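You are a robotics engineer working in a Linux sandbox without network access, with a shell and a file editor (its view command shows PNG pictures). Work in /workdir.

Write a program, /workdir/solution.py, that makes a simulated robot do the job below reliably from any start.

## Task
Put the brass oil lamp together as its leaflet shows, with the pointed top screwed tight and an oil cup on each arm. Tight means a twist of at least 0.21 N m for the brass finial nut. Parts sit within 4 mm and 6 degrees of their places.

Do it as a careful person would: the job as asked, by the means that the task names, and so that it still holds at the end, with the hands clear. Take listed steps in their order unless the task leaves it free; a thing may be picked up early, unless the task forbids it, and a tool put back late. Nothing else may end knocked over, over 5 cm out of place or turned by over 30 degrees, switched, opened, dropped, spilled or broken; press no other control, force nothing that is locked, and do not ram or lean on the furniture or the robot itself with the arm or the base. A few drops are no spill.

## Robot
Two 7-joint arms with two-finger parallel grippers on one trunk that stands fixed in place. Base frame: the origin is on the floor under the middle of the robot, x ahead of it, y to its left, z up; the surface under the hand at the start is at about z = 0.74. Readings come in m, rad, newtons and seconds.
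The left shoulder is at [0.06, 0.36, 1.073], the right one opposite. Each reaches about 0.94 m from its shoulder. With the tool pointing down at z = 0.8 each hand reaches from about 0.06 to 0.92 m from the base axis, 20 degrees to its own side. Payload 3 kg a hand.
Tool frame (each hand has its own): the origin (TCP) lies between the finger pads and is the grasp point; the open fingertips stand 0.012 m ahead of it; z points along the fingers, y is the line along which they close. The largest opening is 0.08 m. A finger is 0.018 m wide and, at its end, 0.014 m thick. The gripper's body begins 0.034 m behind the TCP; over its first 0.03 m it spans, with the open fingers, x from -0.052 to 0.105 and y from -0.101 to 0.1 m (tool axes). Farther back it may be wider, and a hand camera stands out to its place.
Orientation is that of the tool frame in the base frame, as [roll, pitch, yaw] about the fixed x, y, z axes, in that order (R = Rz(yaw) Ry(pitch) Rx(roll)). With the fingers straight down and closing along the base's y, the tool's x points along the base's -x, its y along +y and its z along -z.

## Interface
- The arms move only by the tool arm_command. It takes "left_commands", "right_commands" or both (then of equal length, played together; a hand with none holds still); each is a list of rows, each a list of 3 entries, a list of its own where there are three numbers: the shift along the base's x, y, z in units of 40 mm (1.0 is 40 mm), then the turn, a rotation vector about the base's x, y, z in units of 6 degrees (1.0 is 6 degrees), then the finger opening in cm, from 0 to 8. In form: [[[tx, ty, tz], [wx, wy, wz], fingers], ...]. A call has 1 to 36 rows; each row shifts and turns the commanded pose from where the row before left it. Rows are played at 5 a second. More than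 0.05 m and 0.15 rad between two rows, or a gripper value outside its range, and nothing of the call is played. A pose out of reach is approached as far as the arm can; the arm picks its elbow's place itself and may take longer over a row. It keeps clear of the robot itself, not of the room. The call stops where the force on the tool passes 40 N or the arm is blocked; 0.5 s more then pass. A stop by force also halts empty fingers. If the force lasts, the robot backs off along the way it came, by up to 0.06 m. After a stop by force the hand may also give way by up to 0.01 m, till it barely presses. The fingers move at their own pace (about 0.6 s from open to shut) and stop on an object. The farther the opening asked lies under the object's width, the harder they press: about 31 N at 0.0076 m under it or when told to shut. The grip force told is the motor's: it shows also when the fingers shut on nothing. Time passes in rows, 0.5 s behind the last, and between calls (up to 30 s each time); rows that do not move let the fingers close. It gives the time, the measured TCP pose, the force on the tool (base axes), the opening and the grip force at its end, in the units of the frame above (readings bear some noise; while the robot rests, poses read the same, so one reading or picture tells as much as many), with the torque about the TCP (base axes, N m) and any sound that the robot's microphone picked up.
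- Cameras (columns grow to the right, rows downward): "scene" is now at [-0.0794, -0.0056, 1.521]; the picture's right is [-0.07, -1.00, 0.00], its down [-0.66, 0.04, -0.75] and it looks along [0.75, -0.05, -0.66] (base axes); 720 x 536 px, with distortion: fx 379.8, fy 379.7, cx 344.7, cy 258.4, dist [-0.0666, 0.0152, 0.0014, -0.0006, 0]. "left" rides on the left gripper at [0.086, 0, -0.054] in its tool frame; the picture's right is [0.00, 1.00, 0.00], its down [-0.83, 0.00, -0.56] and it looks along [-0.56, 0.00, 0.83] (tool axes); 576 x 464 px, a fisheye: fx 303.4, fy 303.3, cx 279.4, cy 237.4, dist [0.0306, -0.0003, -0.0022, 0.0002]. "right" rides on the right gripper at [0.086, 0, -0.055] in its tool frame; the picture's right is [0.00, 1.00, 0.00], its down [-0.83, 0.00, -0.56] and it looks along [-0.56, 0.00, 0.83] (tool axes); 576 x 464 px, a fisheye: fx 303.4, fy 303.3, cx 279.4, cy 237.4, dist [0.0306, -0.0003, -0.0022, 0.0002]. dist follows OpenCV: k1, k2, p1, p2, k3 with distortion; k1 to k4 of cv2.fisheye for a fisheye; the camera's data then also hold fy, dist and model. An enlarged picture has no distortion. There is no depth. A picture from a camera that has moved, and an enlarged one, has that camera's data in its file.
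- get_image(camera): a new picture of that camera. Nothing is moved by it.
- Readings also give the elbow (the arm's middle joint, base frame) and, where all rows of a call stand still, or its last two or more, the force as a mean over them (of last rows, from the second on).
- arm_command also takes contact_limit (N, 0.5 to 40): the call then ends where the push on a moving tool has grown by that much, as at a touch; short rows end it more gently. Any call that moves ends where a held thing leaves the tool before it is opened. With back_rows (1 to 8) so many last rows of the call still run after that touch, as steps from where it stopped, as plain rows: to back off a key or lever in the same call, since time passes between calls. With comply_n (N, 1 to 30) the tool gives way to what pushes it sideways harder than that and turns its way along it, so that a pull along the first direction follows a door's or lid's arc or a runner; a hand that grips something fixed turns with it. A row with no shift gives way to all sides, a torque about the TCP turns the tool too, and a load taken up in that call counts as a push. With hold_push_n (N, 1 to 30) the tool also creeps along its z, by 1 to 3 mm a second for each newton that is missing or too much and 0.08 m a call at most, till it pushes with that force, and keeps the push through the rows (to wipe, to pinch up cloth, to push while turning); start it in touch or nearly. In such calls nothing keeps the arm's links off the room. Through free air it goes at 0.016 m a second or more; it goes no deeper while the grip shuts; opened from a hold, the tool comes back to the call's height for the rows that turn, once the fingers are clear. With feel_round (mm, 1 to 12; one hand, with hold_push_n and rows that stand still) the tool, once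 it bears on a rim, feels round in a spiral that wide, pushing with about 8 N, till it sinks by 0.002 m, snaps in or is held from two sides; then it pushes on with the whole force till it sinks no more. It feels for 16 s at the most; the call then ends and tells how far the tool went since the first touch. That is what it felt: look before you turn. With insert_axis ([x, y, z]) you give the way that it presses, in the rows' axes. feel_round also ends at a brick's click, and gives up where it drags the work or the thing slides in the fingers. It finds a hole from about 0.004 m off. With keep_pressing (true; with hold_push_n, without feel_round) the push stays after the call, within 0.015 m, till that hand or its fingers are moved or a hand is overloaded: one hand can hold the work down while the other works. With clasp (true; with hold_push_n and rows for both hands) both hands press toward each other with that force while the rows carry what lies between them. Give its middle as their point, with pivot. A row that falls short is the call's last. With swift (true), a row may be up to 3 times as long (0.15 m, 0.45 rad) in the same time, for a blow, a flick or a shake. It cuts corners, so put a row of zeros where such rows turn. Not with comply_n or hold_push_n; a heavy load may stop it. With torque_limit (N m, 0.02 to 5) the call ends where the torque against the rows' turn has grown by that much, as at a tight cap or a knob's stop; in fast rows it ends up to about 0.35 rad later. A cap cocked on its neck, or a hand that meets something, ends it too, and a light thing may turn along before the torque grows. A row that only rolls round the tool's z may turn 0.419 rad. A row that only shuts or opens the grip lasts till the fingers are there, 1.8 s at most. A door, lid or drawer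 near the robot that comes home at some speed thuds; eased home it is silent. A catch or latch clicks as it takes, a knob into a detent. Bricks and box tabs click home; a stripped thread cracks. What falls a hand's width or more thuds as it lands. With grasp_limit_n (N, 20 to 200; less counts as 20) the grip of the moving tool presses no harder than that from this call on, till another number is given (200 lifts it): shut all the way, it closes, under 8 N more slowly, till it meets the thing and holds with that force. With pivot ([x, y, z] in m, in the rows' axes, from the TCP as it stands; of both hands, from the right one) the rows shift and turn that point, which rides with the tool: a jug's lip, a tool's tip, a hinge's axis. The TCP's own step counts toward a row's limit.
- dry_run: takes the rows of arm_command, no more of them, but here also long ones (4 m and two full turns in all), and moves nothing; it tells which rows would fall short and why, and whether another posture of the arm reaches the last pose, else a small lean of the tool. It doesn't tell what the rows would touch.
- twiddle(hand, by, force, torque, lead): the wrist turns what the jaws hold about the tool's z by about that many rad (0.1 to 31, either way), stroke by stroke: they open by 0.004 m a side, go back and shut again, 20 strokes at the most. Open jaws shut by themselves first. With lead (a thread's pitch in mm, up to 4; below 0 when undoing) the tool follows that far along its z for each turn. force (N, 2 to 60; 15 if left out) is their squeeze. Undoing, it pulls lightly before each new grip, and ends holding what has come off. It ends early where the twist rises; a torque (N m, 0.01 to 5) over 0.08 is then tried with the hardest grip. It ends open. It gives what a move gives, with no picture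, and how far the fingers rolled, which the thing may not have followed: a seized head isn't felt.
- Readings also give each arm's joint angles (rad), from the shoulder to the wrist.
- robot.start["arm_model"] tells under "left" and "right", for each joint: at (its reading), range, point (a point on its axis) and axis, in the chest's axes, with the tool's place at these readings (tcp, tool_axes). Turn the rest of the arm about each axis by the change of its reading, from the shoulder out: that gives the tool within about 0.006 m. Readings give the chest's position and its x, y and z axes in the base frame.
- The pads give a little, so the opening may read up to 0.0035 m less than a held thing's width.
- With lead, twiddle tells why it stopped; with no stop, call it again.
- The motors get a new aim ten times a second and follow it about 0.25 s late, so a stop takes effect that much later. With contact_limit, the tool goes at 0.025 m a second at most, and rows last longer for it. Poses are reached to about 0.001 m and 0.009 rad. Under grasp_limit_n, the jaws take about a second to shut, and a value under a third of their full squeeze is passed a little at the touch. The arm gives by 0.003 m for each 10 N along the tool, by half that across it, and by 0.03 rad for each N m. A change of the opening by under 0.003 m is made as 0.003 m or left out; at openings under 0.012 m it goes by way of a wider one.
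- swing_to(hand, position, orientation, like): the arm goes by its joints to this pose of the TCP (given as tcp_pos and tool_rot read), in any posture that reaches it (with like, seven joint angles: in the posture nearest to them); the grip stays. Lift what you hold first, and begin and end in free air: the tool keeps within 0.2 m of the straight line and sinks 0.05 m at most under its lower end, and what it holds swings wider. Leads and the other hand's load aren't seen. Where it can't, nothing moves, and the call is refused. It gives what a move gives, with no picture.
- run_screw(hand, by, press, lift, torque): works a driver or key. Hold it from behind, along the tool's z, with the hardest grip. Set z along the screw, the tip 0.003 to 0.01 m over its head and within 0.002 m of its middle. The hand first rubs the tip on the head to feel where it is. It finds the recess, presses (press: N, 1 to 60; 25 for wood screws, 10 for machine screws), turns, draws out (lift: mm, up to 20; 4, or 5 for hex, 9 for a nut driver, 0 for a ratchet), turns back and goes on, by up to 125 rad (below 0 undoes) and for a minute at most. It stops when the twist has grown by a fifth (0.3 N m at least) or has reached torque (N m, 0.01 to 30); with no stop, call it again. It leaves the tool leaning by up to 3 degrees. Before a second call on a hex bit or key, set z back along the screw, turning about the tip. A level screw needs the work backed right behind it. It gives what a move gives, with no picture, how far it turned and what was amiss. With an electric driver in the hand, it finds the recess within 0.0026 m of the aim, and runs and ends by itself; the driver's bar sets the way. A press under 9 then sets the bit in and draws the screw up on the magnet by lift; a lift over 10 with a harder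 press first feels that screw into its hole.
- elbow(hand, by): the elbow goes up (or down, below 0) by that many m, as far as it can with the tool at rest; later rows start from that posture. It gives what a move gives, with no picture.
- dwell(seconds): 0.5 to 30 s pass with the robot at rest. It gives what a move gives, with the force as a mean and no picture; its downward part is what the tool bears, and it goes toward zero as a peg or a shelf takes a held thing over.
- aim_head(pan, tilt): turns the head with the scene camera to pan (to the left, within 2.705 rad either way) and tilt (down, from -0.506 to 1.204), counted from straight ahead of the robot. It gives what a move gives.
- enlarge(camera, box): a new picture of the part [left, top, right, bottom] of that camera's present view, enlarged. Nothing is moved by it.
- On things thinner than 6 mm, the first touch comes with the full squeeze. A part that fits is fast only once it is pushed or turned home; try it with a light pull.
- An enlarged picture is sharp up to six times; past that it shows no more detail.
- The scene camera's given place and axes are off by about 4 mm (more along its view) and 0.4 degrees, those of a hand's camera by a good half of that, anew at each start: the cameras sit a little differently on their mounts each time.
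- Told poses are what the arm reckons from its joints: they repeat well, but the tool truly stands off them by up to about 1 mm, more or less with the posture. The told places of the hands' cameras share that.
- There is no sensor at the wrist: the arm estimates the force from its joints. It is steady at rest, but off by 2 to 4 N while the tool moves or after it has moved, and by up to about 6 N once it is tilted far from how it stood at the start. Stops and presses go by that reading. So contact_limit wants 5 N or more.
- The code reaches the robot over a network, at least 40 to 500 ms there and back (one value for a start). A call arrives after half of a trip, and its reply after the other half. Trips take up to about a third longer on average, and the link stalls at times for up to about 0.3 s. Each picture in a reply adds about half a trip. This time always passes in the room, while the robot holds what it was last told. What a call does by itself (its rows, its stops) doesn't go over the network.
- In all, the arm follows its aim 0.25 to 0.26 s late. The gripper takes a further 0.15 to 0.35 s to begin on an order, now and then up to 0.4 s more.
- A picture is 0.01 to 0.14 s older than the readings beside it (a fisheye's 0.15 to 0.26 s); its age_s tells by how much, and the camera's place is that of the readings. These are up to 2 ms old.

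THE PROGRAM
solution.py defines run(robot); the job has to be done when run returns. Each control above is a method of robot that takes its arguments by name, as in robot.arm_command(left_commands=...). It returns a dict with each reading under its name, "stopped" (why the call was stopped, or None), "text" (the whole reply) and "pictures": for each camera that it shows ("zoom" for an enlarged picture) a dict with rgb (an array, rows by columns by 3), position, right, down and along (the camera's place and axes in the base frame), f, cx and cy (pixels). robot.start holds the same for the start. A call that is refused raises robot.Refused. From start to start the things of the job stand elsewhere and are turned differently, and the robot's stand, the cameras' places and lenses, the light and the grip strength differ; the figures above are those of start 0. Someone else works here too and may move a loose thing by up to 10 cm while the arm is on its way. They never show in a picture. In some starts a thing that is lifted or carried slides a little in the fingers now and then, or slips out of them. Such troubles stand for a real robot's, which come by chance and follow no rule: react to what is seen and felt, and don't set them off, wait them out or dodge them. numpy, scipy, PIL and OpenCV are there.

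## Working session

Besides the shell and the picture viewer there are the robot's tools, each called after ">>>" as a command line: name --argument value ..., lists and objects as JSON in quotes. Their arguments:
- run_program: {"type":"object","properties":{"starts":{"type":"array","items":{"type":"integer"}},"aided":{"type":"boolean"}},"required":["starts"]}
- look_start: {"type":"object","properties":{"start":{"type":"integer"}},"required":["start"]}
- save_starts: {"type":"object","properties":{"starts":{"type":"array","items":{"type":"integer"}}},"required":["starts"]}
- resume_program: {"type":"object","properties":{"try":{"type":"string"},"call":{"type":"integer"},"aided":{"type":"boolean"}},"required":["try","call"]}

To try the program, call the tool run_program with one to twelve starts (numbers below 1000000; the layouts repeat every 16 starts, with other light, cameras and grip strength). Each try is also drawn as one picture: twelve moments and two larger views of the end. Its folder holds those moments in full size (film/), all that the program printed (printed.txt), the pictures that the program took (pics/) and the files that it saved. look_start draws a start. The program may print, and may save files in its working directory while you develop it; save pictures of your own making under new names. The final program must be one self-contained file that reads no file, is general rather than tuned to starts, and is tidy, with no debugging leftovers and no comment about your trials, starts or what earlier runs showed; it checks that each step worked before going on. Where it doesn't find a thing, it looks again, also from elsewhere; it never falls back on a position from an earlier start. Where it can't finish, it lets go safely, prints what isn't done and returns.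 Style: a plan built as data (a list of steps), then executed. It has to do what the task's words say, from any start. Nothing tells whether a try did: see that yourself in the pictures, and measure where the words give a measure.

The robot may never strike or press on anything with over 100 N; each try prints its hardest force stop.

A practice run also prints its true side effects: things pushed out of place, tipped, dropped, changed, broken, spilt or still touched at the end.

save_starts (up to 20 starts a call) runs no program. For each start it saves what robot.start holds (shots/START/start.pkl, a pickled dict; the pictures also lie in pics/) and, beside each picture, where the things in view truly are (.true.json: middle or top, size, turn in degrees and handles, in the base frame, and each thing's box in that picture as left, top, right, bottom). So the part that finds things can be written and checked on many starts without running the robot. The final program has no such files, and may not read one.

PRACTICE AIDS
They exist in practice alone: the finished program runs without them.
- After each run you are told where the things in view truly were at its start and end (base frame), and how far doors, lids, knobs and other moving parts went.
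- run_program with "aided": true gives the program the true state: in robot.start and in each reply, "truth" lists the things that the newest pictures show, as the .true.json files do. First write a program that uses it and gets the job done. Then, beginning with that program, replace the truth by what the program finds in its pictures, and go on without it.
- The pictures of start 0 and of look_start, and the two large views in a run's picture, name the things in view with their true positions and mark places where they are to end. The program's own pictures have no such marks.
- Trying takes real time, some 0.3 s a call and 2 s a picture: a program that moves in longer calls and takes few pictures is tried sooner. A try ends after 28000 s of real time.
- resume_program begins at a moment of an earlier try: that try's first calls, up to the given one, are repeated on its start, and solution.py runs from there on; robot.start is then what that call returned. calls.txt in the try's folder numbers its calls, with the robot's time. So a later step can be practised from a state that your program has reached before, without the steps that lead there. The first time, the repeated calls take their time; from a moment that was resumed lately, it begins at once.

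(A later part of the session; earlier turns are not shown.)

```bash
cd /workdir && cat w/src/40_arm.py w/src/50_hand.py
```

```text
# ------------------------------------------------------------------ stances and the arm's model
#
# A stance is (x, y, z, yaw, tilt): the point midway between the pads, with the fingers closing
# along a level line. Tilted, they point toward yaw and the camera hangs under the hand.

PAD = Z * 3 * MM


def stances_at(point, yaw, tilt):
    point = np.asarray(point, float)
    return np.stack(np.broadcast_arrays(point[..., 0], point[..., 1], point[..., 2], yaw, tilt), -1)


def tool_at(stance):
    axes = about(Z, stance[..., 3]) @ about(Y, -stance[..., 4]) @ np.diag([-1, 1, -1])
    return frame(stance[..., :3] - axes @ PAD, axes)


def moved(stance, by):
    return stances_at(stance[..., :3] + by, stance[..., 3], stance[..., 4])


def at_height(stance, z):
    return moved(stance, np.asarray(z - stance[..., 2])[..., None] * Z)


def backed_off(stance, distance=0.065):
    return moved(stance, -distance * tool_at(stance)[..., :3, 2])


def bringing(tool_point, target, yaw, tilt):
    """The stances that bring a point of the tool frame to a target."""
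    stance = stances_at(target, yaw, tilt)
    return moved(stance, tool_at(stance)[..., :3, :3] @ (PAD - tool_point))


def upright_tilt(held):
    """The tilt at which a part with this pose in the tool frame stands upright."""
    return np.arctan2(-held[..., 0, 2], -held[..., 2, 2])


def subdivide(path, pace, descent):
    """A path's stances in steps of at most pace, and of at most descent downward."""
    steps = [path[:1]]
    for start, leg in zip(path, np.diff(path, axis=0)):
        count = np.ceil(max(length(leg[:3]) / pace, -leg[2] / descent, length(leg[3:]) / (3.3 * pace)))
        steps.append(start + np.outer(np.arange(1, count + 1) / max(count, 1), leg))
    return np.vstack(steps)


class Arm:
    """The kinematics of one arm, in the base frame."""

    LINK_RADII = np.array([0.05, 0.05, 0.05, 0.06, 0.055, 0.06, 0.06, 0.07, 0.08])

    def __init__(self, model, chest):
        self.home, self.limits = np.array(model["at"]), np.array(model["range"])
        self.points, self.axes = carry(chest, model["point"]), model["axis"] @ chest[:3, :3].T
        self.home_tool = chest @ frame(model["tcp"], rot(rotvec(np.transpose(model["tool_axes"]))))
        self.shoulder, elbow, wrist = self.points[[1, 3, 5]]
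        self.span = length(elbow - self.shoulder) + length(wrist - elbow)
        self.stretched = self.home[3] - length(between(elbow - self.shoulder, wrist - elbow))
        self.inward = -np.sign(self.shoulder[1])
        self.mid_yaw = (np.arctan2(-self.home_tool[0, 1], self.home_tool[1, 1]) - self.bearing(self.home_tool[:3, 3])
                        + self.axes[6, 2] * (self.limits[6].mean() - self.home[6]))

    def bearing(self, point):
        return np.arctan2(point[..., 1] - self.shoulder[1], point[..., 0] - self.shoulder[0])

    def distance(self, point):
        return length(point[..., :2] - self.shoulder[:2])

    def unwound(self, stance):
        """The same stance, with its yaw counted as the wrist has to turn for it."""
        middle = self.bearing(stance) + self.mid_yaw
        return stances_at(stance, middle + wrap(stance[..., 3] - middle), stance[..., 4])

    def stance_of(self, tool):
        return self.unwound(stances_at(carry(tool, PAD), np.arctan2(-tool[0, 1], tool[1, 1]),
                                       np.arctan2(-tool[2, 0], -tool[2, 2])))

    def forward(self, joints):
        """The tool's poses, and the points and axes of the joints, for rows of joint angles."""
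        pose, points, axes = frame(np.zeros((len(joints), 3))), [], []
        for point, axis, angle in zip(self.points, self.axes, (joints - self.home).T):
            points.append(carry(pose, point))
            axes.append(pose[:, :3, :3] @ axis)
            turn = about(axis, angle)
            pose = pose @ frame(point - turn @ point, turn)
        return pose @ self.home_tool, np.stack(points, 1), np.stack(axes, 1)

    def solve(self, stances):
        """Joint angles with the elbow up for each stance, and whether they reach it."""
        start, stances = self.stance_of(self.home_tool), self.unwound(stances)
        joints = np.tile(self.home, (len(stances), 1))
        for turn in range(1, 29):
            if turn <= 12:
                goal = tool_at(start + (stances - start) * turn / 12)
            tool, points, axes = self.forward(joints)
            error = np.c_[goal[:, :3, 3] - tool[:, :3, 3],
                          0.15 * np.cross(tool[:, :3, :3], goal[:, :3, :3], axis=1).sum(2)]
            slopes = np.dstack([np.cross(axes, tool[:, None, :3, 3] - points), 0.3 * axes])
            wish = -joints * [0, 0, 0.4, 0, 0, 0, 0] * (turn < 20)
            rest = error - np.einsum("njk,nj->nk", slopes, wish)
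            step = wish + (slopes @ np.linalg.solve(slopes.swapaxes(1, 2) @ slopes + 3e-4 * np.eye(6),
                                                    rest[..., None]))[..., 0]
            step /= np.maximum(1, np.abs(step).max(1, keepdims=True) / 0.4)
            joints = np.clip(joints + step, *self.limits.T)
            joints[:, 3] = np.maximum(joints[:, 3], self.stretched + 0.08)
        return joints, length(error) < 0.7 * MM

    def posture(self, stances):
        """How strained the arm is at each stance (infinite out of reach), and its links' spheres."""
        joints, reached = self.solve(stances)
        tool, points, axes = self.forward(joints)
        elbow, wrist = points[:, 3], points[:, 5]
        leeway = np.abs(joints[..., None] - self.limits).min(2)
        strain = (2 * np.sum(ramp(leeway, 0.4, 0) ** 2, 1) + ramp(np.abs(joints[:, 4]), 0.3, 1.5)
                  + 3 * ramp(length(wrist - self.shoulder), self.span - 0.04, self.span) ** 2
                  + 0.3 * (joints[:, 6] - self.limits[6].mean() / 2) ** 2)
        spheres = ([carry(tool, Z * z) for z in (-0.14, -0.2, -0.26)]
                   + [wrist, wrist + 0.075 * self.inward * axes[:, 5]]
                   + [wrist + (elbow - wrist) * share for share in (0.2, 0.45, 0.7, 1)])
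        return np.where(reached & (leeway.min(1) > 0.04), strain, np.inf), np.stack(spheres, 1)

    def assess(self, stances, obstacles, gap, load=Shape([])):
        """For stances in any array shape: the strain, and the room left round arm, hand and load."""
        flat, hand = stances.reshape(-1, 5), hand_shape(gap)
        strain, spheres = self.posture(flat)
        tools, carried = tool_at(flat), load.surface
        room = np.minimum(obstacles.query(spheres)[0], spheres[..., 2] - TABLE_Z) - self.LINK_RADII
        room = np.minimum(room.min(1) - 0.01, 0.04)
        for index in np.flatnonzero(np.isfinite(strain) & (room > 0)):
            near = obstacles.data[obstacles.query_ball_point(carry(tools[index], Z * -0.06), 0.15)]
            room[index] = hand.distance(carry(inverse(tools[index]), near)).min(initial=room[index])
            beside_load = obstacles.query(carry(tools[index], carried), distance_upper_bound=0.04)[0]
            room[index] = beside_load.min(initial=room[index])
        heights = carry(tools, hand.surface)[..., 2] - TABLE_Z
        needed = np.where(hand.surface[:, 2] > -0.03, 1.5 * MM, 5 * MM)
        strain[np.any(heights < needed, 1)] = np.inf
        return strain.reshape(stances.shape[:-1]), room.reshape(stances.shape[:-1])

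    def cost(self, stances, obstacles, gap, load=Shape([])):
        """How awkward each stance is; infinite where it is out of reach or too tight."""
        strain, room = self.assess(np.asarray(stances), obstacles, gap, load)
        return np.where(room > 5 * MM, strain + 6 * ramp(room, 0.03, 0) ** 2, np.inf)


# ------------------------------------------------------------------ the robot

BRISK, GENTLE, FEELING, CREEPING = 0.036, 0.012, 0.0045, 0.0025     # metres a row


class Link:
    """The robot's controls and its latest readings."""

    def __init__(self, robot):
        self.robot, self.readings = robot, dict(robot.start)

    def __call__(self, control, **arguments):
        try:
            reply = getattr(self.robot, control)(**arguments)
        except self.robot.Refused as refusal:
            raise Setback(f"{control} was refused: {refusal}") from refusal
        self.readings.update(reply)
        return reply


class Camera:
    """One of the robot's cameras; its colour cast is learnt from the table."""

    def __init__(self, link, name):
        self.link, self.name = link, name
        self.colour = View.of(link.robot.start["pictures"][name]).table_colour()

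    def develop(self, picture):
        view = View.of(picture)
        if self.colour is None:
            self.colour = view.table_colour()
        return view.balance(90 * TABLE_COLOUR if self.colour is None else self.colour)

    def look(self):
        return self.develop(self.link("get_image", camera=self.name)["pictures"][self.name])


class Head(Camera):
    def __init__(self, link):
        super().__init__(link, "scene")
        self.offset = np.zeros(3)       # what makes it agree with the hands' cameras

    def develop(self, picture):
        view = super().develop(picture)
        view.camera = shifted(view.camera, self.offset)
        return view

    def overview(self):
        self.link("aim_head", pan=-0.05, tilt=0.78)
        return self.look()

    def close_up(self, overview, points):
        pixels = np.clip(overview.project(points), 0, overview.size - 1)
        box = [int(bound) for bound in (*pixels.min(0), *pixels.max(0))]
        return self.develop(self.link("enlarge", camera=self.name, box=box)["pictures"]["zoom"])


class Hand(Arm, Camera):
    """An arm with its gripper and camera."""

    def __init__(self, link, side):
        start = link.robot.start
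        Arm.__init__(self, start["arm_model"][side],
                     frame(start["chest position"], rot(rotvec(np.transpose(start["chest axes"])))))
        Camera.__init__(self, link, side)
        self.opening = 0.08
        self.held = None                # the part in the fingers, posed in the tool frame
        self.mount = mount_error(View.of(start["pictures"][side]), self.tool, self.gap)
        self.first_view = self.develop(start["pictures"][side])
        self.berth = np.array([0.36, -0.56 * self.inward, 1.08, -30 * DEG * self.inward, 0])

    def reading(self, name):
        return np.asarray(self.link.readings[f"{self.name}_{name}"])

    @property
    def tool(self):
        return frame(self.reading("tcp_pos"),
                     Rotation.from_euler("xyz", self.reading("tool_rot")).as_matrix())

    @property
    def stance(self):
        return self.stance_of(self.tool)

    @property
    def gap(self):
        return float(self.reading("finger_gap"))

    @property
    def load(self):
        return self.held.shape if self.held else Shape([])

    def develop(self, picture):
        view = super().develop(picture)
        view.camera = shifted(view.camera, self.tool[:3, :3] @ self.mount)
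        view.cover = hand_shape(self.gap).placed(self.tool)
        return view

    def play(self, shifts, turns, **options):
        """Send rows to the arm; returns why it stopped, or None."""
        rows = [[(shift / 0.04).tolist(), (turn / (6 * DEG)).tolist(), float(100 * self.opening)]
                for shift, turn in zip(shifts, turns)]
        stopped = None
        while rows and not stopped:
            stopped = self.link("arm_command", **{f"{self.name}_commands": rows[:36]},
                                **options)["stopped"]
            rows = rows[36:]
            if self.held and (self.gap < 3 * MM or "left the tool" in (stopped or "")):
                lost, self.held = self.held, None
                raise Setback(f"the {lost.kind.name} slipped out of the fingers")
        return stopped

    def rest(self, rows=3):
        self.play(np.zeros((rows, 3)), np.zeros((rows, 3)))

    def shut(self):
        self.opening = 0.0
        self.rest()

    def open(self, opening):
        self.held, self.opening = None, min(opening, 0.08)
        self.rest(2)

    def move(self, *stances, pace=GENTLE, slop=5 * MM, **limits):
        """Go through stances in straight lines; returns whether one of the limits ended the move."""
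        path = subdivide(self.unwound(np.array([self.stance, *stances])), pace, min(pace, GENTLE))
        if len(path) > 2 and pace >= GENTLE:
            path = np.vstack([path[0], path[:2].T @ [0.7, 0.3], path[1:-1],
                              path[-2:].T @ [0.3, 0.7], path[-1]])
        poses = tool_at(np.vstack([path, path[-1]]))
        poses[0] = self.tool
        stopped = self.play(np.diff(poses[:, :3, 3], axis=0),
                            rotvec(poses[1:, :3, :3] @ poses[:-1, :3, :3].swapaxes(1, 2)), **limits)
        if stopped and not limits:
            raise Setback(f"the {self.name} arm was stopped: {stopped}")
        if not stopped and length(self.stance[:3] - path[-1, :3]) > slop:
            raise Setback(f"the {self.name} hand fell short of its place")
        return bool(stopped)

    def feel(self, *stances, force=10, pace=FEELING):
        """Move slowly; returns whether the move ended at a touch."""
        return self.move(*stances, pace=pace, slop=8 * MM, contact_limit=force)

    def routes(self, goal, clear_z):
        """Ways to a stance: straight, or by two stances that are raised and drawn in."""
        start, goal = self.stance, self.unwound(goal)
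        ways = [np.array([start, goal])]
        for top, draw_in in grid([max(start[2], goal[2]), clear_z, clear_z + 0.06], [0, 0.06, 0.16]):
            for first_z, early, late, last_z in ((top, 0, 0, top), (start[2], 0, 0.4, top),
                                                 (top, 0.4, 0, goal[2]), (start[2], 0, 0, top)):
                vias = np.array([at_height(start + early * (goal - start), max(first_z, start[2])),
                                 at_height(goal + late * (start - goal), max(last_z, goal[2]))])
                vias = moved(vias, draw_in * unit((self.shoulder - vias[:, :3]) * [1, 1, 0]))
                ways.append(np.vstack([start, vias, goal]))
        return ways

    def travel(self, goal, room):
        """Go to a stance by a short way that keeps clear of everything."""
        obstacles, clear_z = room.obstacles(), room.top + (0.085 if self.held else 0.06)

        def effort(way):
            steps = subdivide(way, 0.02, 0.02)
            by_the_lamp = room.near_lamp(steps) & (steps[:, 2] < clear_z - 0.02)
            return length(np.diff(way[:, :3], axis=0)).sum() + 0.015 * by_the_lamp.sum()

        best, best_room = None, -0.012
        for way in sorted(self.routes(goal, clear_z), key=effort):
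            steps = subdivide(way, 0.02, 0.02)
            strain, space = self.assess(steps, obstacles, max(self.gap, self.opening), self.load)
            along = np.arange(len(steps)) * 4 * MM
            wanted = np.minimum(0.025, np.minimum(space[0] + along, space[-1] + along[::-1]))
            if np.isfinite(strain[2:-1]).all() and np.min(space - wanted) > best_room:
                best, best_room = way, np.min(space - wanted)
                if best_room > -4 * MM:
                    break
        if best is None:
            raise Setback(f"the {self.name} hand has no free way")
        self.move(*best[1:], pace=BRISK)

    def see_load(self, view):
        """Measure how the held part sits in the fingers."""
        kind, pose, tool = self.held.kind, self.tool @ self.held.pose, self.tool
        grip, axis = carry(tool, PAD), pose[:3, 2]
        forward = unit(np.cross(tool[:3, 1], axis))
        axes = frame(grip, np.c_[forward, np.cross(axis, forward), axis])
        best = Thing(kind, pose, 0.0)
        for lean, slide, spin in grid([0, -16, 16], [0, 7, 14, -5],
                                      [0, -12, 12, -24, 24] if kind.symmetry else [0]):
            turn = about(tool[:3, 1], lean * DEG) @ about(axis, spin * DEG)
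            guess = shifted(turned(pose, turn, grip), slide * MM * tool[:3, 2])
            seen = Thing(kind, *fit(view, kind, guess, (4, 1, 4, 2.5, 8, 10 * (kind.symmetry > 0)),
                                    axes=axes))
            best = max(best, seen, key=lambda thing: thing.support)
            if best.support > 0.6:
                break
        if best.support < 0.3:
            raise Setback(f"the {kind.name} is not in the fingers as it should be")
        self.held = Thing(kind, inverse(tool) @ best.pose, best.support)
```

```bash
cd /workdir && cat w/src/60_room.py w/src/70_choices.py
```

```text
# ------------------------------------------------------------------ what is known of the room

STACK = [FOOT, COLLAR, DISH, VASE, BEAD, BRACKET, REEL, FINIAL]
SEATS = {kind: frame(Z * sum(below.height for below in STACK[:level]))
         for level, kind in enumerate(STACK)}
SOCKETS = SEATS[BRACKET] @ SPOKES @ frame([ARM_LENGTH, 0, MM])
THREAD_LENGTH = 7 * MM      # how far above its seat the finial rests before it is screwed


class Lamp:
    """The lamp as far as it is built. Its pose turns with the bracket."""

    def __init__(self, pose):
        self.pose, self.stack, self.cups, self.tight = pose, [FOOT], set(), False
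        self.finial_rise = THREAD_LENGTH

    @property
    def place(self):
        return self.pose[:3, 3]

    @property
    def tip(self):
        return self.place + Z * ROD.height

    def part(self, kind):
        return Thing(kind, shifted(self.pose @ SEATS[kind], Z * self.finial_rise * (kind is FINIAL)))

    def cup(self, socket):
        return Thing(CUP, self.pose @ SOCKETS[socket])

    @property
    def things(self):
        return [self.part(kind) for kind in self.stack] + [self.cup(socket) for socket in self.cups]

    def sight(self, view, reach=0.13):
        """Correct the lamp's pose by a picture; returns whether the lamp was found in it."""
        shape = combined(self.things).placed(inverse(self.pose))
        armed = BRACKET in self.stack

        def fitted(pose, yaws):
            return max((fit(view, shape, pose @ frame(axes=about(Z, yaw * DEG)),
                            (5, 5, 0, 0, 0, 8 * armed)) for yaw in yaws), key=lambda match: match[1])

        pose, support = fitted(self.pose, [0])
        if support < 0.5:
            base = combined(self.things[:STACK.index(BRACKET)]).placed(inverse(self.pose))
            found, _ = slide_into_place(view, materials(view)["brass"], base, self.pose, reach)
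            yaws = range(0, 360 if 0 < len(self.cups) < 5 else 72, 12) if armed else [0]
            pose, support = max((pose, support), fitted(found, yaws), key=lambda match: match[1])
        if support > 0.35:
            self.pose = pose
        return support > 0.35

    def evidence(self, view, thing):
        """How clearly a picture shows a part sitting in its place on the lamp, from 0 to 1."""
        cover = combined(other for other in self.things if length(other.middle - thing.middle) > 0.01)
        pose, support = max((fit(view, thing.kind, thing.pose @ frame(axes=about(Z, yaw * DEG)),
                                 (3, 3, 2, 0, 0, 8 * (thing.kind.symmetry > 0)), cover, reach=4 * MM)
                             for yaw in (range(0, 72, 12) if thing.kind.symmetry else [0])),
                            key=lambda match: match[1])
        return support if abs(pose[2, 3] - thing.pose[2, 3]) < 3.5 * MM else 0.0

    def review(self, view):
        """Bring the list of fitted parts in line with a picture of the whole lamp."""
        for kind in STACK[len(self.stack):len(self.stack) + 1]:
            if self.evidence(view, self.part(kind)) > 0.5:
                self.stack.append(kind)
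        if self.stack[-1] is FINIAL and not self.tight:
            if self.evidence(view, self.part(FINIAL)) < 0.3:
                self.finial_rise = THREAD_LENGTH - self.finial_rise
            if self.evidence(view, self.part(FINIAL)) < 0.3:
                self.stack, self.finial_rise = self.stack[:-1], THREAD_LENGTH
        for socket in range(len(SOCKETS) * self.tight):
            evidence = self.evidence(view, self.cup(socket))
            if evidence > 0.5:
                self.cups.add(socket)
            elif evidence < 0.25:
                self.cups.discard(socket)


class Room:
    """The lamp, the loose parts and the furniture, as they were last seen."""

    def __init__(self):
        self.lamp, self.loose = None, []
        self.spots, self.fixed = np.zeros((0, 3)), np.zeros((0, 3))

    @property
    def built(self):
        return self.lamp.things if self.lamp else []

    @property
    def top(self):
        return combined(self.built).surface[:, 2].max(initial=TABLE_Z + ROD.height)

    def near_lamp(self, points):
        return length(points[..., :2] - (self.lamp.place[:2] if self.lamp else np.inf)) < 0.2

    def obstacles(self, without=None, lamp=True, keep=None):
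        """Points on everything, less one loose part, less the lamp, or only those a test keeps."""
        things = [thing for thing in self.loose if thing is not without] + self.built * lamp
        points = np.vstack([self.fixed, combined(things).surface])
        return cKDTree(points if keep is None else points[keep(points)])

    def elbow_room(self, points, **selection):
        """How far places on the table are from the nearest obstacle or the table's edge."""
        around = grid(np.arange(0.2, 1.25, 0.0125), np.arange(-0.75, 0.75, 0.0125))
        off_limits = around[cKDTree(self.spots[:, :2]).query(around)[0] > 0.01]
        blocked = np.vstack([off_limits, self.obstacles(**selection).data[:, :2]])
        return cKDTree(blocked).query(points[..., :2])[0]

    def update(self, view, area=within_work_area):
        """Take note of the parts that a picture shows, and forget those that are gone from it."""
        found, table = detect(view, self.built, area), materials(view)["table"]

        def outdated(old):
            return (any(length(new.middle - old.middle) < 0.028 for new in found)
                    or sample(table, view.project(old.shape.surface)[None]).mean() > 0.8)

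        feet = [thing for thing in found if thing.kind is FOOT]
        if feet and not self.lamp:
            self.lamp = Lamp(max(feet, key=lambda foot: foot.support).pose)
        found = [thing for thing in found if thing.kind is not FOOT]
        self.loose = found + [old for old in self.loose if not outdated(old)]
        return found

    def misfit(self, views):
        """The shift that makes the known parts agree with nearer pictures of them."""
        shifts = [np.zeros(3)]
        for view in views:
            masks = materials(view)
            for thing in self.loose + self.built:
                if length(thing.middle - view.eye) < 0.55:
                    guess = slide_into_place(view, masks[thing.kind.metal], thing.kind, thing.pose, 0.03)
                    seen = settle(view, masks, Thing(thing.kind, *guess), Shape([]))
                    if seen.support > 0.5:
                        shifts.append((seen.middle - thing.middle) * [1, 1, 0])
        return np.median(shifts, 0)

    def shift(self, by):
        self.spots, self.fixed = self.spots + by, self.fixed + by
        for thing in self.loose + [self.lamp] * bool(self.lamp):
            thing.pose = shifted(thing.pose, by)


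# ------------------------------------------------------------------ choosing grasps and places

YAWS = np.arange(0, 360, 15)[:, None] * DEG
GRASP_TILTS = np.arange(-48, 41, 8) * DEG
PLACING_TILTS = np.arange(-24, 57, 8) * DEG
SIDE_TILT = 54 * DEG        # from this tilt on, the rod passes the hand by
DEEPEST = 32 * MM           # otherwise the pads go this far below the rod's tip at most
SPARE_OPENING = 20 * MM
HOVER = 13 * MM             # how far above the rod or a socket a part is lined up


@dataclass
class Grasp:
    hand: Hand
    thing: Thing
    stance: np.ndarray
    opening: float
    cost: float

    @property
    def upright_tilt(self):
        return upright_tilt(inverse(tool_at(self.stance)) @ self.thing.pose)


def cheapest(stances, costs, purpose):
    if not np.isfinite(costs).any():
        raise Setback(f"the hand finds no stance to {purpose}")
    return stances.reshape(-1, 5)[np.argmin(costs)]


def rated(hand, room, thing, stances, opening, extra=0):
    """Those of some stances at which the open hand can come down round a part, as grasps."""
    obstacles = room.obstacles(thing, keep=lambda points: thing.shape.distance(points) > 4 * MM)
    costs = hand.cost([stances, backed_off(stances)], obstacles, opening).max(0) + extra
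    fingers, surface = hand_shape(opening), thing.shape.surface
    return [Grasp(hand, thing, stance, opening, cost)
            for stance, cost in zip(stances.reshape(-1, 5), costs.ravel())
            if np.isfinite(cost) and fingers.distance(carry(inverse(tool_at(stance)), surface)).min() > -MM]


def grasps(hand, room, thing):
    """The ways in which a hand can take a part across its axis."""
    kind, axis = thing.kind, thing.pose[:3, 2]
    height, width = (kind.grip_z, kind.width) if thing.upright else (kind.lying_grip_z, 2 * kind.radius)
    yaws, tilts = YAWS, GRASP_TILTS
    if kind.symmetry:
        yaws = np.arctan2(thing.pose[1, 0], thing.pose[0, 0]) + np.arange(0, 360, 36)[:, None] * DEG
    elif abs(axis[2]) < 0.95:
        yaws = np.arctan2(axis[1], axis[0]) + np.array([[0], [np.pi]])
        tilts = np.arange(-48, 41, 3) * DEG
    point = np.maximum(carry(thing.pose, Z * height), [-np.inf, -np.inf, TABLE_Z + 15 * MM])
    return rated(hand, room, thing, stances_at(point, yaws, tilts), width + SPARE_OPENING)


def fingertip_grasps(hand, room, thing):
    """Ways to pinch a part just well enough to draw it to where it can be taken properly."""
    bearing, short = hand.bearing(thing.middle), np.arange(0, 19, 2)[:, None, None] * MM
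    point = np.r_[thing.middle[:2], TABLE_Z + max(15 * MM, thing.kind.grip_z * thing.upright)]
    stances = stances_at(point - short[..., None] * spun(X, bearing), bearing + YAWS[::2],
                         np.array([-46, -24, 0, 16, 30, 34, 38]) * DEG)
    return rated(hand, room, thing, stances, min(2 * thing.kind.radius + 0.035, 0.075), short / (2 * MM))


def needs_swivel(kind):
    return SEATS[kind][2, 3] + kind.grip_z < ROD.height - DEEPEST - 0.02


def descents(hand, room, kind, yaws):
    """Side stances that bring a part down the rod to its seat or short of it, and their costs."""
    short = np.array([0, 4, 9, 16, 25, 40, 60])[:, None, None] * MM
    stances = stances_at(carry(room.lamp.part(kind).pose, Z * kind.grip_z) + short[..., None] * Z,
                         yaws, SIDE_TILT)
    obstacles = room.obstacles(keep=lambda points: length((points - room.lamp.place)[:, :2]) > 0.035)
    costs = hand.cost([stances, backed_off(stances)], obstacles, kind.width + SPARE_OPENING).max(0)
    return stances, costs + np.sqrt(short / MM)


def rod_places(hand, room, kind, tilts):
    """The stances from which a part can be put onto the rod, by yaw and tilt, and their costs."""
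    lamp, opening = room.lamp, kind.width + SPARE_OPENING
    above = stances_at(lamp.tip + Z * (HOVER + kind.grip_z), YAWS, tilts)
    obstacles = room.obstacles(keep=lambda points: length((points - lamp.place)[:, :2]) > 0.035)
    costs = hand.cost([above, at_height(above, lamp.tip[2] - 0.02)], obstacles, opening).max(0)
    if needs_swivel(kind):
        costs += descents(hand, room, kind, YAWS)[1].min(0) + np.abs(tilts - 36 * DEG) / (7 * DEG)
        return above, np.where(tilts > -DEG, costs, np.inf)
    easy_tilt = 8 * DEG if kind is FINIAL else 16 * DEG
    return above, np.where(tilts < 44 * DEG, costs + np.abs(tilts - easy_tilt) / (20 * DEG), np.inf)


def socket_places(hand, room, kind, tilts):
    """The stances from which a cup can be put into a free socket, and their costs."""
    stances, costs = [], []
    for socket in set(range(len(SOCKETS))) - room.lamp.cups:
        seat = room.lamp.cup(socket).pose[:3, 3]
        seated = stances_at(seat + Z * kind.grip_z, YAWS, tilts)
        obstacles = room.obstacles(keep=lambda points: (length(points - seat) > 0.05)
                                   | (points[:, 2] > seat[2] + 0.015))
        stances.append(moved(seated, Z * (HOVER + 11 * MM)))
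        costs.append(hand.cost([seated, backed_off(seated, 0.035)], obstacles, kind.width + 0.012).max(0)
                     + hand.posture(stances[-1].reshape(-1, 5))[0].reshape(seated.shape[:-1]) / 4)
    return np.array(stances), np.array(costs)


def table_places(hand, room):
    """Stances that put the held part down within easy reach, as upright as can be, and their costs."""
    held = hand.held
    space = room.elbow_room(room.spots) - held.kind.radius
    unease = (8 * ramp(space, 0.09, 0.01) ** 2 + 30 * np.maximum(hand.distance(room.spots) - 0.68, 0)
              + 8 * length(room.spots[:, :2] - [0.64, 0]) + 2 * room.near_lamp(room.spots))
    chosen = np.argsort(unease)[:72:12]

    tilts = np.arange(-51, 43, 3) * DEG
    tilts[np.abs(tilts - upright_tilt(held.pose)) < 1.5 * DEG] = upright_tilt(held.pose)
    tools = tool_at(stances_at(np.zeros(3), YAWS[::2], tilts))
    axes = (tools @ held.pose)[..., :3, 2]
    lean = np.arccos(np.clip(axes[..., 2], -1, 1))
    # A part that cannot be stood up at once is laid down with its top toward the robot.
    attitude = np.where(lean < 30 * DEG, lean / (4 * DEG),
                        np.where(np.abs(lean - 103 * DEG) < 4 * DEG, 24 + 4 * axes[..., 0], np.inf))
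    height = np.maximum(-carry(tools, held.shape.surface)[..., 2].min(-1), 15 * MM)
    usable = np.isfinite(attitude)
    stances = stances_at(room.spots[chosen, None, None] + height[..., None] * Z, YAWS[::2], tilts)
    stances = stances[:, usable]
    costs = hand.cost([stances, backed_off(stances), moved(stances, Z * 0.04)], room.obstacles(),
                      hand.gap + 2 * SPARE_OPENING, hand.load).max(0)
    return stances, costs + attitude[usable] + unease[chosen, None]
```

```bash
cd /workdir && cat w/src/80_skills.py w/src/90_plan.py
```

```text
# ------------------------------------------------------------------ the work

TIGHT_TORQUE = 0.21     # N m
TORQUE_MARGIN = 0.08


class Workshop:
    """The robot at its table, and all that it can do there."""

    def __init__(self, robot):
        self.link = Link(robot)
        self.head, self.room = Head(self.link), Room()
        self.hands = [Hand(self.link, side) for side in ("left", "right")]
        self.inspected = False

    # -- looking

    def park(self, *hands):
        for hand in hands:
            if length(hand.stance - hand.berth) > 0.03:
                hand.travel(hand.berth, self.room)

    def go(self, hand, stance):
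        self.park(*(other for other in self.hands if other is not hand))
        hand.travel(stance, self.room)

    def survey(self):
        """With the arms out of the way, look over the lamp and the whole table."""
        room = self.room
        self.park(*self.hands)
        overview = self.head.overview()
        first, lamp_seen = room.lamp is None, False
        if not first:
            around = room.lamp.place + grid([-0.16, 0.16], [-0.18, 0.18], [0, 0.2])
            view = self.head.close_up(overview, around)
            lamp_seen = room.lamp.sight(view)
            if lamp_seen:
                room.lamp.review(view)
        for sides in ([-0.13, 0.52], [-0.62, 0.03]):
            half = grid([0.55, 1.1], sides, [TABLE_Z, TABLE_Z + 0.06])
            view = self.head.close_up(overview, np.vstack([half, [0.3, 0, TABLE_Z]]))
            lamp_seen = first or lamp_seen or room.lamp.sight(view, reach=0.22)
            room.update(view)
        room.spots, room.fixed = furniture(overview, room.loose + room.built)
        if first:
            misfit = room.misfit([hand.first_view for hand in self.hands])
            self.head.offset += misfit
            room.shift(misfit)
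        if not lamp_seen:
            raise Setback("the lamp is not to be seen standing on the table")

    def search(self, found, name):
        """Look with the head, then with the hands from several places, until something is found."""
        if not found():
            self.survey()
        for x, y in ((0.66, 0.28), (0.76, 0.12), (0.62, -0.06), (0.42, 0.1)):
            for hand in self.hands:
                if not found():
                    place = np.array([x, -y * hand.inward, 1.08])
                    self.go(hand, stances_at(place, hand.bearing(place), -4 * DEG))
                    view = hand.look()
                    self.room.update(view, lambda points: length(points - view.eye) < 0.55)
        if not found():
            raise Setback(f"the {name} is nowhere to be seen")
        return found()

    def find_foot(self):
        self.search(lambda: self.room.lamp, FOOT.name)

    def look_at_lamp(self, hand):
        """Take a picture of the lamp; returns it, or None if the lamp turns out to have moved."""
        lamp, view = self.room.lamp, hand.look()
        before = carry(lamp.pose, X * ARM_LENGTH), lamp.place
        if not lamp.sight(view):
            self.survey()
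            return None
        shift = length(np.subtract(before, (carry(lamp.pose, X * ARM_LENGTH), lamp.place))).max()
        return view if shift < 0.012 else None

    def inspect(self):
        self.survey()
        self.inspected = len(self.room.lamp.cups) == len(SOCKETS)

    # -- taking parts

    def pick(self, grasp, ways=grasps):
        """Close the fingers on a part; returns False if a closer look calls for another plan."""
        hand, room, expected = grasp.hand, self.room, grasp.thing
        hand.opening = grasp.opening
        self.go(hand, backed_off(grasp.stance))
        view = hand.look()
        found = room.update(view, lambda points: length(points - expected.middle) < 0.14)
        same = [thing for thing in found if thing.kind is expected.kind
                and length(thing.middle - expected.middle) < 0.025]
        if not same and expected in room.loose:
            room.loose.remove(expected)
        alike = [new for thing in same for new in ways(hand, room, thing)
                 if length(wrap(new.stance[3:] - grasp.stance[3:])) < 17 * DEG]
        if not alike:
            return False
        grasp = min(alike, key=lambda new: new.cost + length(wrap(new.stance - grasp.stance)[3:]) / (4 * DEG))
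        hand.move(backed_off(grasp.stance, 0.05))
        if hand.feel(grasp.stance) and length(hand.stance[:3] - grasp.stance[:3]) > 5 * MM:
            raise Setback(f"the fingers met something on their way to the {expected.kind.name}")
        hand.shut()
        if not 3 * MM < hand.gap < grasp.opening - 0.012:
            raise Setback(f"the fingers did not get hold of the {expected.kind.name}")
        room.loose.remove(grasp.thing)
        held = inverse(hand.tool) @ grasp.thing.pose
        hand.held = Thing(expected.kind, shifted(held, -held[1, 3] * Y))
        return True

    def lift(self, hand):
        raised = moved(hand.stance, Z * 0.018)
        hand.move(raised, backed_off(raised, 0.045), pace=0.008)
        hand.see_load(hand.look())

    def let_go(self, hand, spare=SPARE_OPENING):
        hand.open(hand.gap + spare)
        hand.move(backed_off(hand.stance))

    def leave_on_table(self, hand):
        """Release the held part where it is, and see how it has come to lie."""
        left = Thing(hand.held.kind, hand.tool @ hand.held.pose, 0.0)
        self.let_go(hand, 2 * SPARE_OPENING)
        self.room.update(hand.look(), lambda points: length(points - left.middle) < 0.14)

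    def set_down(self, hand):
        stance = cheapest(*table_places(hand, self.room), f"put the {hand.held.kind.name} down")
        self.go(hand, moved(stance, Z * 0.04))
        hand.feel(stance, force=6)
        self.leave_on_table(hand)

    def draw_nearer(self, hand):
        """Slide the pinched part over the table toward the shoulder."""
        ways = spun(X, hand.bearing(hand.stance) + np.arange(110, 251, 14) * DEG)
        tracks = moved(hand.stance, Z * 2 * MM + ways * np.linspace(0.02, 0.09, 6)[:, None, None])
        costs = hand.cost(tracks, self.room.obstacles(), hand.gap + SPARE_OPENING, hand.load)
        costs = np.where(np.isfinite(np.cumsum(costs, 0)), costs, np.inf) + 60 * hand.distance(tracks)
        hand.feel(cheapest(tracks, costs, f"draw the {hand.held.kind.name} nearer"), force=12)
        self.leave_on_table(hand)

    def fetch(self, kind, places):
        """Take a part in a grasp that suits one of its places, regrasping it if need be."""
        room = self.room

        def lying_about():
            things = [thing for thing in room.loose if thing.kind is kind]
            if kind is CUP:
                return sorted(things, key=lambda cup: -self.cup_hand().distance(cup.middle))
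            return sorted(things, key=lambda thing: -thing.support)

        for _ in range(8):
            thing = self.search(lying_about, kind.name)[0]
            direct, indirect = [], []
            for hand in self.hands:
                options = grasps(hand, room, thing)
                if options:
                    placing = places(hand, room, kind, PLACING_TILTS)[1].reshape(-1, len(PLACING_TILTS))
                    placing = np.minimum(placing.min(0), 1e3)
                for grasp in options:
                    tilt = grasp.upright_tilt
                    direct.append((grasp.cost + np.interp(tilt, PLACING_TILTS, placing, 1e3, 1e3), grasp))
                    lean = abs(tilt - np.clip(tilt, -45 * DEG, 33 * DEG))
                    indirect.append((grasp.cost + lean / (4 * DEG), grasp))
            cost, grasp = min(direct, key=lambda option: option[0], default=(np.inf, None))
            if cost < 60:
                if self.pick(grasp):
                    self.lift(grasp.hand)
                    return grasp.hand
            elif indirect:
                grasp = min(indirect, key=lambda option: option[0])[1]
                if self.pick(grasp):
                    self.lift(grasp.hand)
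                    self.set_down(grasp.hand)
            else:
                pinches = [grasp for hand in self.hands for grasp in fingertip_grasps(hand, room, thing)]
                if not pinches:
                    raise Setback(f"the {kind.name} is out of reach")
                grasp = min(pinches, key=lambda pinch: pinch.cost)
                if self.pick(grasp, fingertip_grasps):
                    self.draw_nearer(grasp.hand)
        raise Setback(f"no grasp of the {kind.name} suits its place")

    # -- the lamp's place

    def cup_hand(self):
        """The hand that is nearer to the cups that are still to be fitted."""
        cups = [thing.middle for thing in self.room.loose if thing.kind is CUP] or [self.room.lamp.place]
        return min(self.hands, key=lambda hand: hand.distance(np.mean(cups, 0)))

    def stretch(self, places):
        """By how much a lamp at these places is too far for the work that is left."""
        near = self.cup_hand()
        limits = {hand: 0.73 if hand is near else 0.82 if FINIAL not in self.room.lamp.stack else 0.88
                  for hand in self.hands}
        return sum(np.maximum(hand.distance(places) - limit, 0) for hand, limit in limits.items())

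    def better_stand(self):
        """A handier place to which the lamp can be moved in a straight line, or None."""
        room, here = self.room, self.room.lamp.place
        spots = room.spots[length(room.spots - here) < 0.2]
        tracks = here + (spots - here) * np.linspace(0, 1, 12)[:, None, None]
        space = room.elbow_room(tracks, lamp=False) - FOOT.radius
        unease = self.stretch(spots) + 0.15 * length(spots - here) + 0.02 * ramp(space[-1], 0.05, 0.01)
        unease[space.min(0) < min(0.012, space[0, 0] - MM)] = np.inf
        return spots[unease.argmin()] if unease.min(initial=np.inf) < self.stretch(here) + 0.012 else None

    def bring_lamp_near(self, tolerated=0.015):
        """Lift the lamp by its top, just clear of the table, and stand it within easy reach."""
        room, lamp = self.room, self.room.lamp
        for _ in range(4):
            stand = self.better_stand() if self.stretch(lamp.place) > tolerated else None
            if stand is None or self.stretch(stand) > self.stretch(lamp.place) - 0.01:
                return
            height, width = ROD.height - (3 * MM if REEL in lamp.stack else 18 * MM), FOOT.width
            if FINIAL in lamp.stack:
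                height, width = SEATS[FINIAL][2, 3] + FINIAL.grip_z, FINIAL.width
            hand = min(self.hands, key=lambda hand: hand.distance(lamp.place))
            stances = stances_at(lamp.place + Z * height, YAWS, PLACING_TILTS[2:-1])
            costs = hand.cost([stances, backed_off(stances), moved(stances, stand - lamp.place)],
                              room.obstacles(lamp=False), 0.06).max(0) + np.abs(stances[..., 4]) * 3
            stance = cheapest(stances, costs, "move the lamp")
            hand.opening = width + 0.035
            self.go(hand, backed_off(stance))
            if self.look_at_lamp(hand) is None:
                continue
            stance = stances_at(lamp.place + Z * height, *stance[3:])
            hand.move(backed_off(stance, 0.05))
            if hand.feel(stance):
                raise Setback("the fingers met something on their way to the lamp")
            hand.shut()
            if abs(hand.gap - width) > 4 * MM:
                raise Setback("the fingers did not get hold of the lamp")
            start, shift = hand.stance, stand - lamp.place
            lift = Z * (9 + len(lamp.stack) / 2) * MM
            hand.move(moved(start, lift), moved(start, lift + shift), pace=0.006, slop=0.012)
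            hand.move(moved(start, shift), pace=CREEPING, slop=0.012)
            lamp.pose = shifted(lamp.pose, shift)
            self.let_go(hand, 0.035)
            self.look_at_lamp(hand)

    # -- building

    def line_up_on_rod(self, hand):
        """Bring the held part's bore over the rod's tip; returns False if the lamp has moved."""
        room, lamp, kind = self.room, self.room.lamp, hand.held.kind
        stances, costs = rod_places(hand, room, kind, upright_tilt(hand.held.pose)[None])
        if kind.symmetry:
            # No socket is to end up right behind the rod, seen from the hand that fits the cups.
            arms = (tool_at(stances) @ hand.held.pose)[..., :2, 0]
            behind = np.arctan2(arms[..., 1], arms[..., 0]) - self.cup_hand().bearing(lamp.place)
            costs = costs + 2 * np.cos(kind.symmetry * behind)
        above = cheapest(stances, costs, f"put the {kind.name} on the rod")

        # The rod is sighted from aside and from in front, which gives its distance too.
        asides = moved(above, np.array([[-0.04, 0.07, 0.012], [-0.04, -0.07, 0.012]]) @ about(Z, above[3]).T)
        self.go(hand, cheapest(asides, hand.cost(asides, room.obstacles(), hand.gap, hand.load), "see the rod"))
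        hand.rest(1)
        aside = self.look_at_lamp(hand)
        if aside is None:
            return False
        hand.see_load(aside)
        bearings = [rod_bearing(aside, lamp.tip, hand.load.placed(hand.tool) + combined(lamp.things[1:]))]
        hand.move(self.over(hand, lamp.tip, above[3]))
        hand.rest(1)
        ahead = hand.look()
        hand.see_load(ahead)
        bearings.append(rod_bearing(ahead, lamp.tip, hand.load.placed(hand.tool) + combined(lamp.things[1:])))
        if all(bearings):
            across, coordinates = map(np.array, zip(*bearings))
            shift = np.linalg.solve(across.T @ across + 0.04 * np.eye(2),
                                    across.T @ (coordinates - across @ lamp.place[:2]))
            lamp.pose = shifted(lamp.pose, [*shift, 0])
        elif not lamp.sight(ahead, reach=0.01):
            return False
        hand.move(self.over(hand, lamp.tip, above[3]))
        return True

    @staticmethod
    def over(hand, target, yaw):
        """The stance that holds the part upright, its lower end just above a target."""
        return bringing(hand.held.pose[:3, 3], target + Z * HOVER, yaw, upright_tilt(hand.held.pose))

    def slide_down(self, hand):
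        """Swivel the hand to the side of the threaded part, and bring that down to its seat."""
        kind, (yaw, tilt) = hand.held.kind, hand.stance[3:]
        pose, pivot = hand.tool @ hand.held.pose, carry(hand.held.pose, Z * hand.held.kind.bearing_z)
        tilts = np.r_[np.linspace(tilt, SIDE_TILT + 2 * DEG, 5)[1:], SIDE_TILT]
        hand.held = None        # from here on the rod guides the part, even if it slips
        hand.move(*bringing(pivot, carry(hand.tool, pivot), yaw, tilts))
        stances, costs = descents(hand, self.room, kind, yaw)
        lowest = cheapest(stances, np.minimum(costs, 1e3 - stances[..., 2]), "lower the part")[2]
        seated = hand.stance[2] - pose[2, 3] + self.room.lamp.part(kind).pose[2, 3]
        hand.feel(at_height(hand.stance, max(seated, lowest - MM)), force=15)

    def thread(self, kind):
        """Put a part onto the rod and see that it sits in its place."""
        self.bring_lamp_near()
        lamp, hand = self.room.lamp, self.fetch(kind, rod_places)
        seat = lamp.part(kind).pose[2, 3]
        for _ in range(6):
            if not self.line_up_on_rod(hand):
                continue
            above = hand.stance
            hang = above[2] - lamp.tip[2] - HOVER
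            depth = 24 * MM if needs_swivel(kind) else DEEPEST
            hand.feel(at_height(above, max(lamp.tip[2] - depth, seat + hang - 2 * MM)), force=7, pace=CREEPING)
            if hand.stance[2] - hang < lamp.tip[2] - (3.5 * MM if kind is FINIAL else 20 * MM):
                break
            hand.move(above)
        else:
            raise Setback(f"the {kind.name} does not go onto the rod")
        spin = (hand.tool @ hand.held.pose)[:2, 0]
        if needs_swivel(kind):
            self.slide_down(hand)
        if kind.symmetry:
            lamp.pose = frame(lamp.place, about(Z, np.arctan2(spin[1], spin[0])))
        self.let_go(hand, kind.width + SPARE_OPENING - hand.gap)
        if lamp.evidence(hand.look(), lamp.part(kind)) < 0.4:
            raise Setback(f"the {kind.name} is not seen in its place")
        lamp.stack.append(kind)

    def twist_held(self, hand):
        """Turn the finial a little further; returns the torque that it then holds against."""
        hand.shut()
        hand.move(hand.stance - [0, 0, 0, 14 * DEG, 0])
        hand.rest()
        gripped = hand.reading("ft_torque")[2]
        hand.open(FINIAL.width + 0.012)
        hand.rest()
        return gripped - hand.reading("ft_torque")[2]

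    def screw_tight(self):
        """Run the finial down its thread, then tighten it until it bears the torque asked for."""
        room, lamp = self.room, self.room.lamp
        hand = min(self.hands, key=lambda hand: hand.distance(lamp.place))
        hand.opening = FINIAL.width + SPARE_OPENING
        yaw = hand.bearing(lamp.place) + hand.mid_yaw / 2
        self.go(hand, backed_off(stances_at(lamp.tip + Z * 0.02, yaw, 12 * DEG), 0.05))
        view = self.look_at_lamp(hand)
        if view is None:
            raise Setback("the lamp has moved")
        finial, support = max((fit(view, FINIAL, shifted(lamp.pose @ SEATS[FINIAL], Z * rise),
                                   (1.5, 1.5, 2, 0, 0, 0), combined(lamp.things[:-1]))
                               for rise in (0, THREAD_LENGTH)), key=lambda match: match[1])
        if support < 0.3:
            raise Setback("the finial is not seen on the rod")
        stance = stances_at(carry(finial, Z * FINIAL.grip_z), yaw, 0)
        hand.move(backed_off(stance, 0.025))
        hand.feel(stance)
        for _ in range(3):
            before = hand.stance[2]
            reply = self.link("twiddle", hand=hand.name, by=20, lead=THREAD_PITCH_MM,
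                              torque=TIGHT_TORQUE + TORQUE_MARGIN)
            if "rose" in reply["text"] or before - hand.stance[2] < 3 * MM:
                break
        hand.open(FINIAL.width + 0.012)
        hand.move(stances_at(hand.stance, yaw + 50 * DEG, 0), pace=BRISK)
        tight = any(self.twist_held(hand) > TIGHT_TORQUE + TORQUE_MARGIN for _ in range(8))
        hand.move(backed_off(hand.stance, 0.03), backed_off(hand.stance + [0, 0, 0, 0, 12 * DEG]))
        lamp.finial_rise = 0
        view = self.look_at_lamp(hand)
        if not tight or (view and lamp.evidence(view, lamp.part(FINIAL)) < 0.3):
            raise Setback("the finial is not tight yet")
        lamp.tight = True

    def fit_cup(self):
        """Put one cup into a free socket and see that it sits there."""
        self.bring_lamp_near(tolerated=0.025)
        room, lamp, hand = self.room, self.room.lamp, self.fetch(CUP, socket_places)
        for _ in range(6):
            above = cheapest(*socket_places(hand, room, CUP, upright_tilt(hand.held.pose)[None]),
                             "put the cup in a socket")
            socket = min(range(len(SOCKETS)), key=lambda index: length(lamp.cup(index).middle - above[:3]))
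            self.go(hand, backed_off(above, 0.02))
            hand.rest(1)
            view = self.look_at_lamp(hand)
            if view is None:
                continue
            hand.see_load(view)
            seat = lamp.cup(socket).pose[:3, 3]
            above = self.over(hand, seat + Z * 11 * MM, above[3])
            hand.move(above)
            touched = hand.feel(moved(above, Z * -(HOVER + 16 * MM)), force=6, pace=CREEPING)
            if touched and above[2] - hand.stance[2] > HOVER + 7.5 * MM:
                break
            hand.move(above)
        else:
            raise Setback("the cup does not go into its socket")
        self.let_go(hand, 0.012)
        if lamp.evidence(hand.look(), lamp.cup(socket)) < 0.4:
            raise Setback("the cup is not seen in its socket")
        lamp.cups.add(socket)

    # -- after a setback

    def stand_back(self):
        """Put down whatever is held, open the hands and take them out of the way."""
        for hand in self.hands:
            if hand.held:
                self.set_down(hand)
            elif length(hand.stance - hand.berth) > 0.03:
                hand.open(max(hand.gap + 0.01, 0.05))
                if hand.assess(hand.stance[None], self.room.obstacles(), hand.gap)[1] < 0.025:
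                    hand.move(backed_off(hand.stance, 0.05), slop=0.05)
        self.park(*self.hands)


# ------------------------------------------------------------------ the plan

@dataclass(frozen=True)
class Step:
    goal: str
    action: Callable[[Workshop], None]
    done: Callable[[Workshop], bool]


def on_lamp(test):
    return lambda shop: shop.room.lamp is not None and test(shop.room.lamp)


def threading(kind):
    return Step(f"put the {kind.name} on the rod", lambda shop: shop.thread(kind),
                on_lamp(lambda lamp: kind in lamp.stack))


def fitting_cup(number):
    return Step(f"put oil cup {number} on its arm", Workshop.fit_cup,
                on_lamp(lambda lamp: len(lamp.cups) >= number))


PLAN = [
    Step("find the lamp's foot", Workshop.find_foot, on_lamp(lambda lamp: True)),
    threading(COLLAR),
    threading(DISH),
    threading(VASE),
    threading(BEAD),
    threading(BRACKET),
    threading(REEL),
    threading(FINIAL),
    Step("screw the finial tight", Workshop.screw_tight, on_lamp(lambda lamp: lamp.tight)),
    *(fitting_cup(number) for number in range(1, len(SOCKETS) + 1)),
    Step("stand back and check the lamp", Workshop.inspect, lambda shop: shop.inspected),
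]
TRIES_PER_STEP = 6


def run(robot):
    shop, tries, unsure = Workshop(robot), Counter(), False
    while pending := [step for step in PLAN if not step.done(shop)]:
        step = pending[0]
        if tries[step] >= TRIES_PER_STEP:
            break
        try:
            if unsure:
                shop.stand_back()
                shop.survey()
                unsure = False
            else:
                print(f"Next: {step.goal}.")
                tries[step] += 1
                step.action(shop)
        except Setback as setback:
            print(f"Setback: {setback}.")
            tries[step] += unsure
            unsure = True
    if pending:
        with suppress(Setback):
            shop.stand_back()
        print("Not done: " + "; ".join(step.goal for step in pending) + ".")
    else:
        print("The lamp is assembled.")
```

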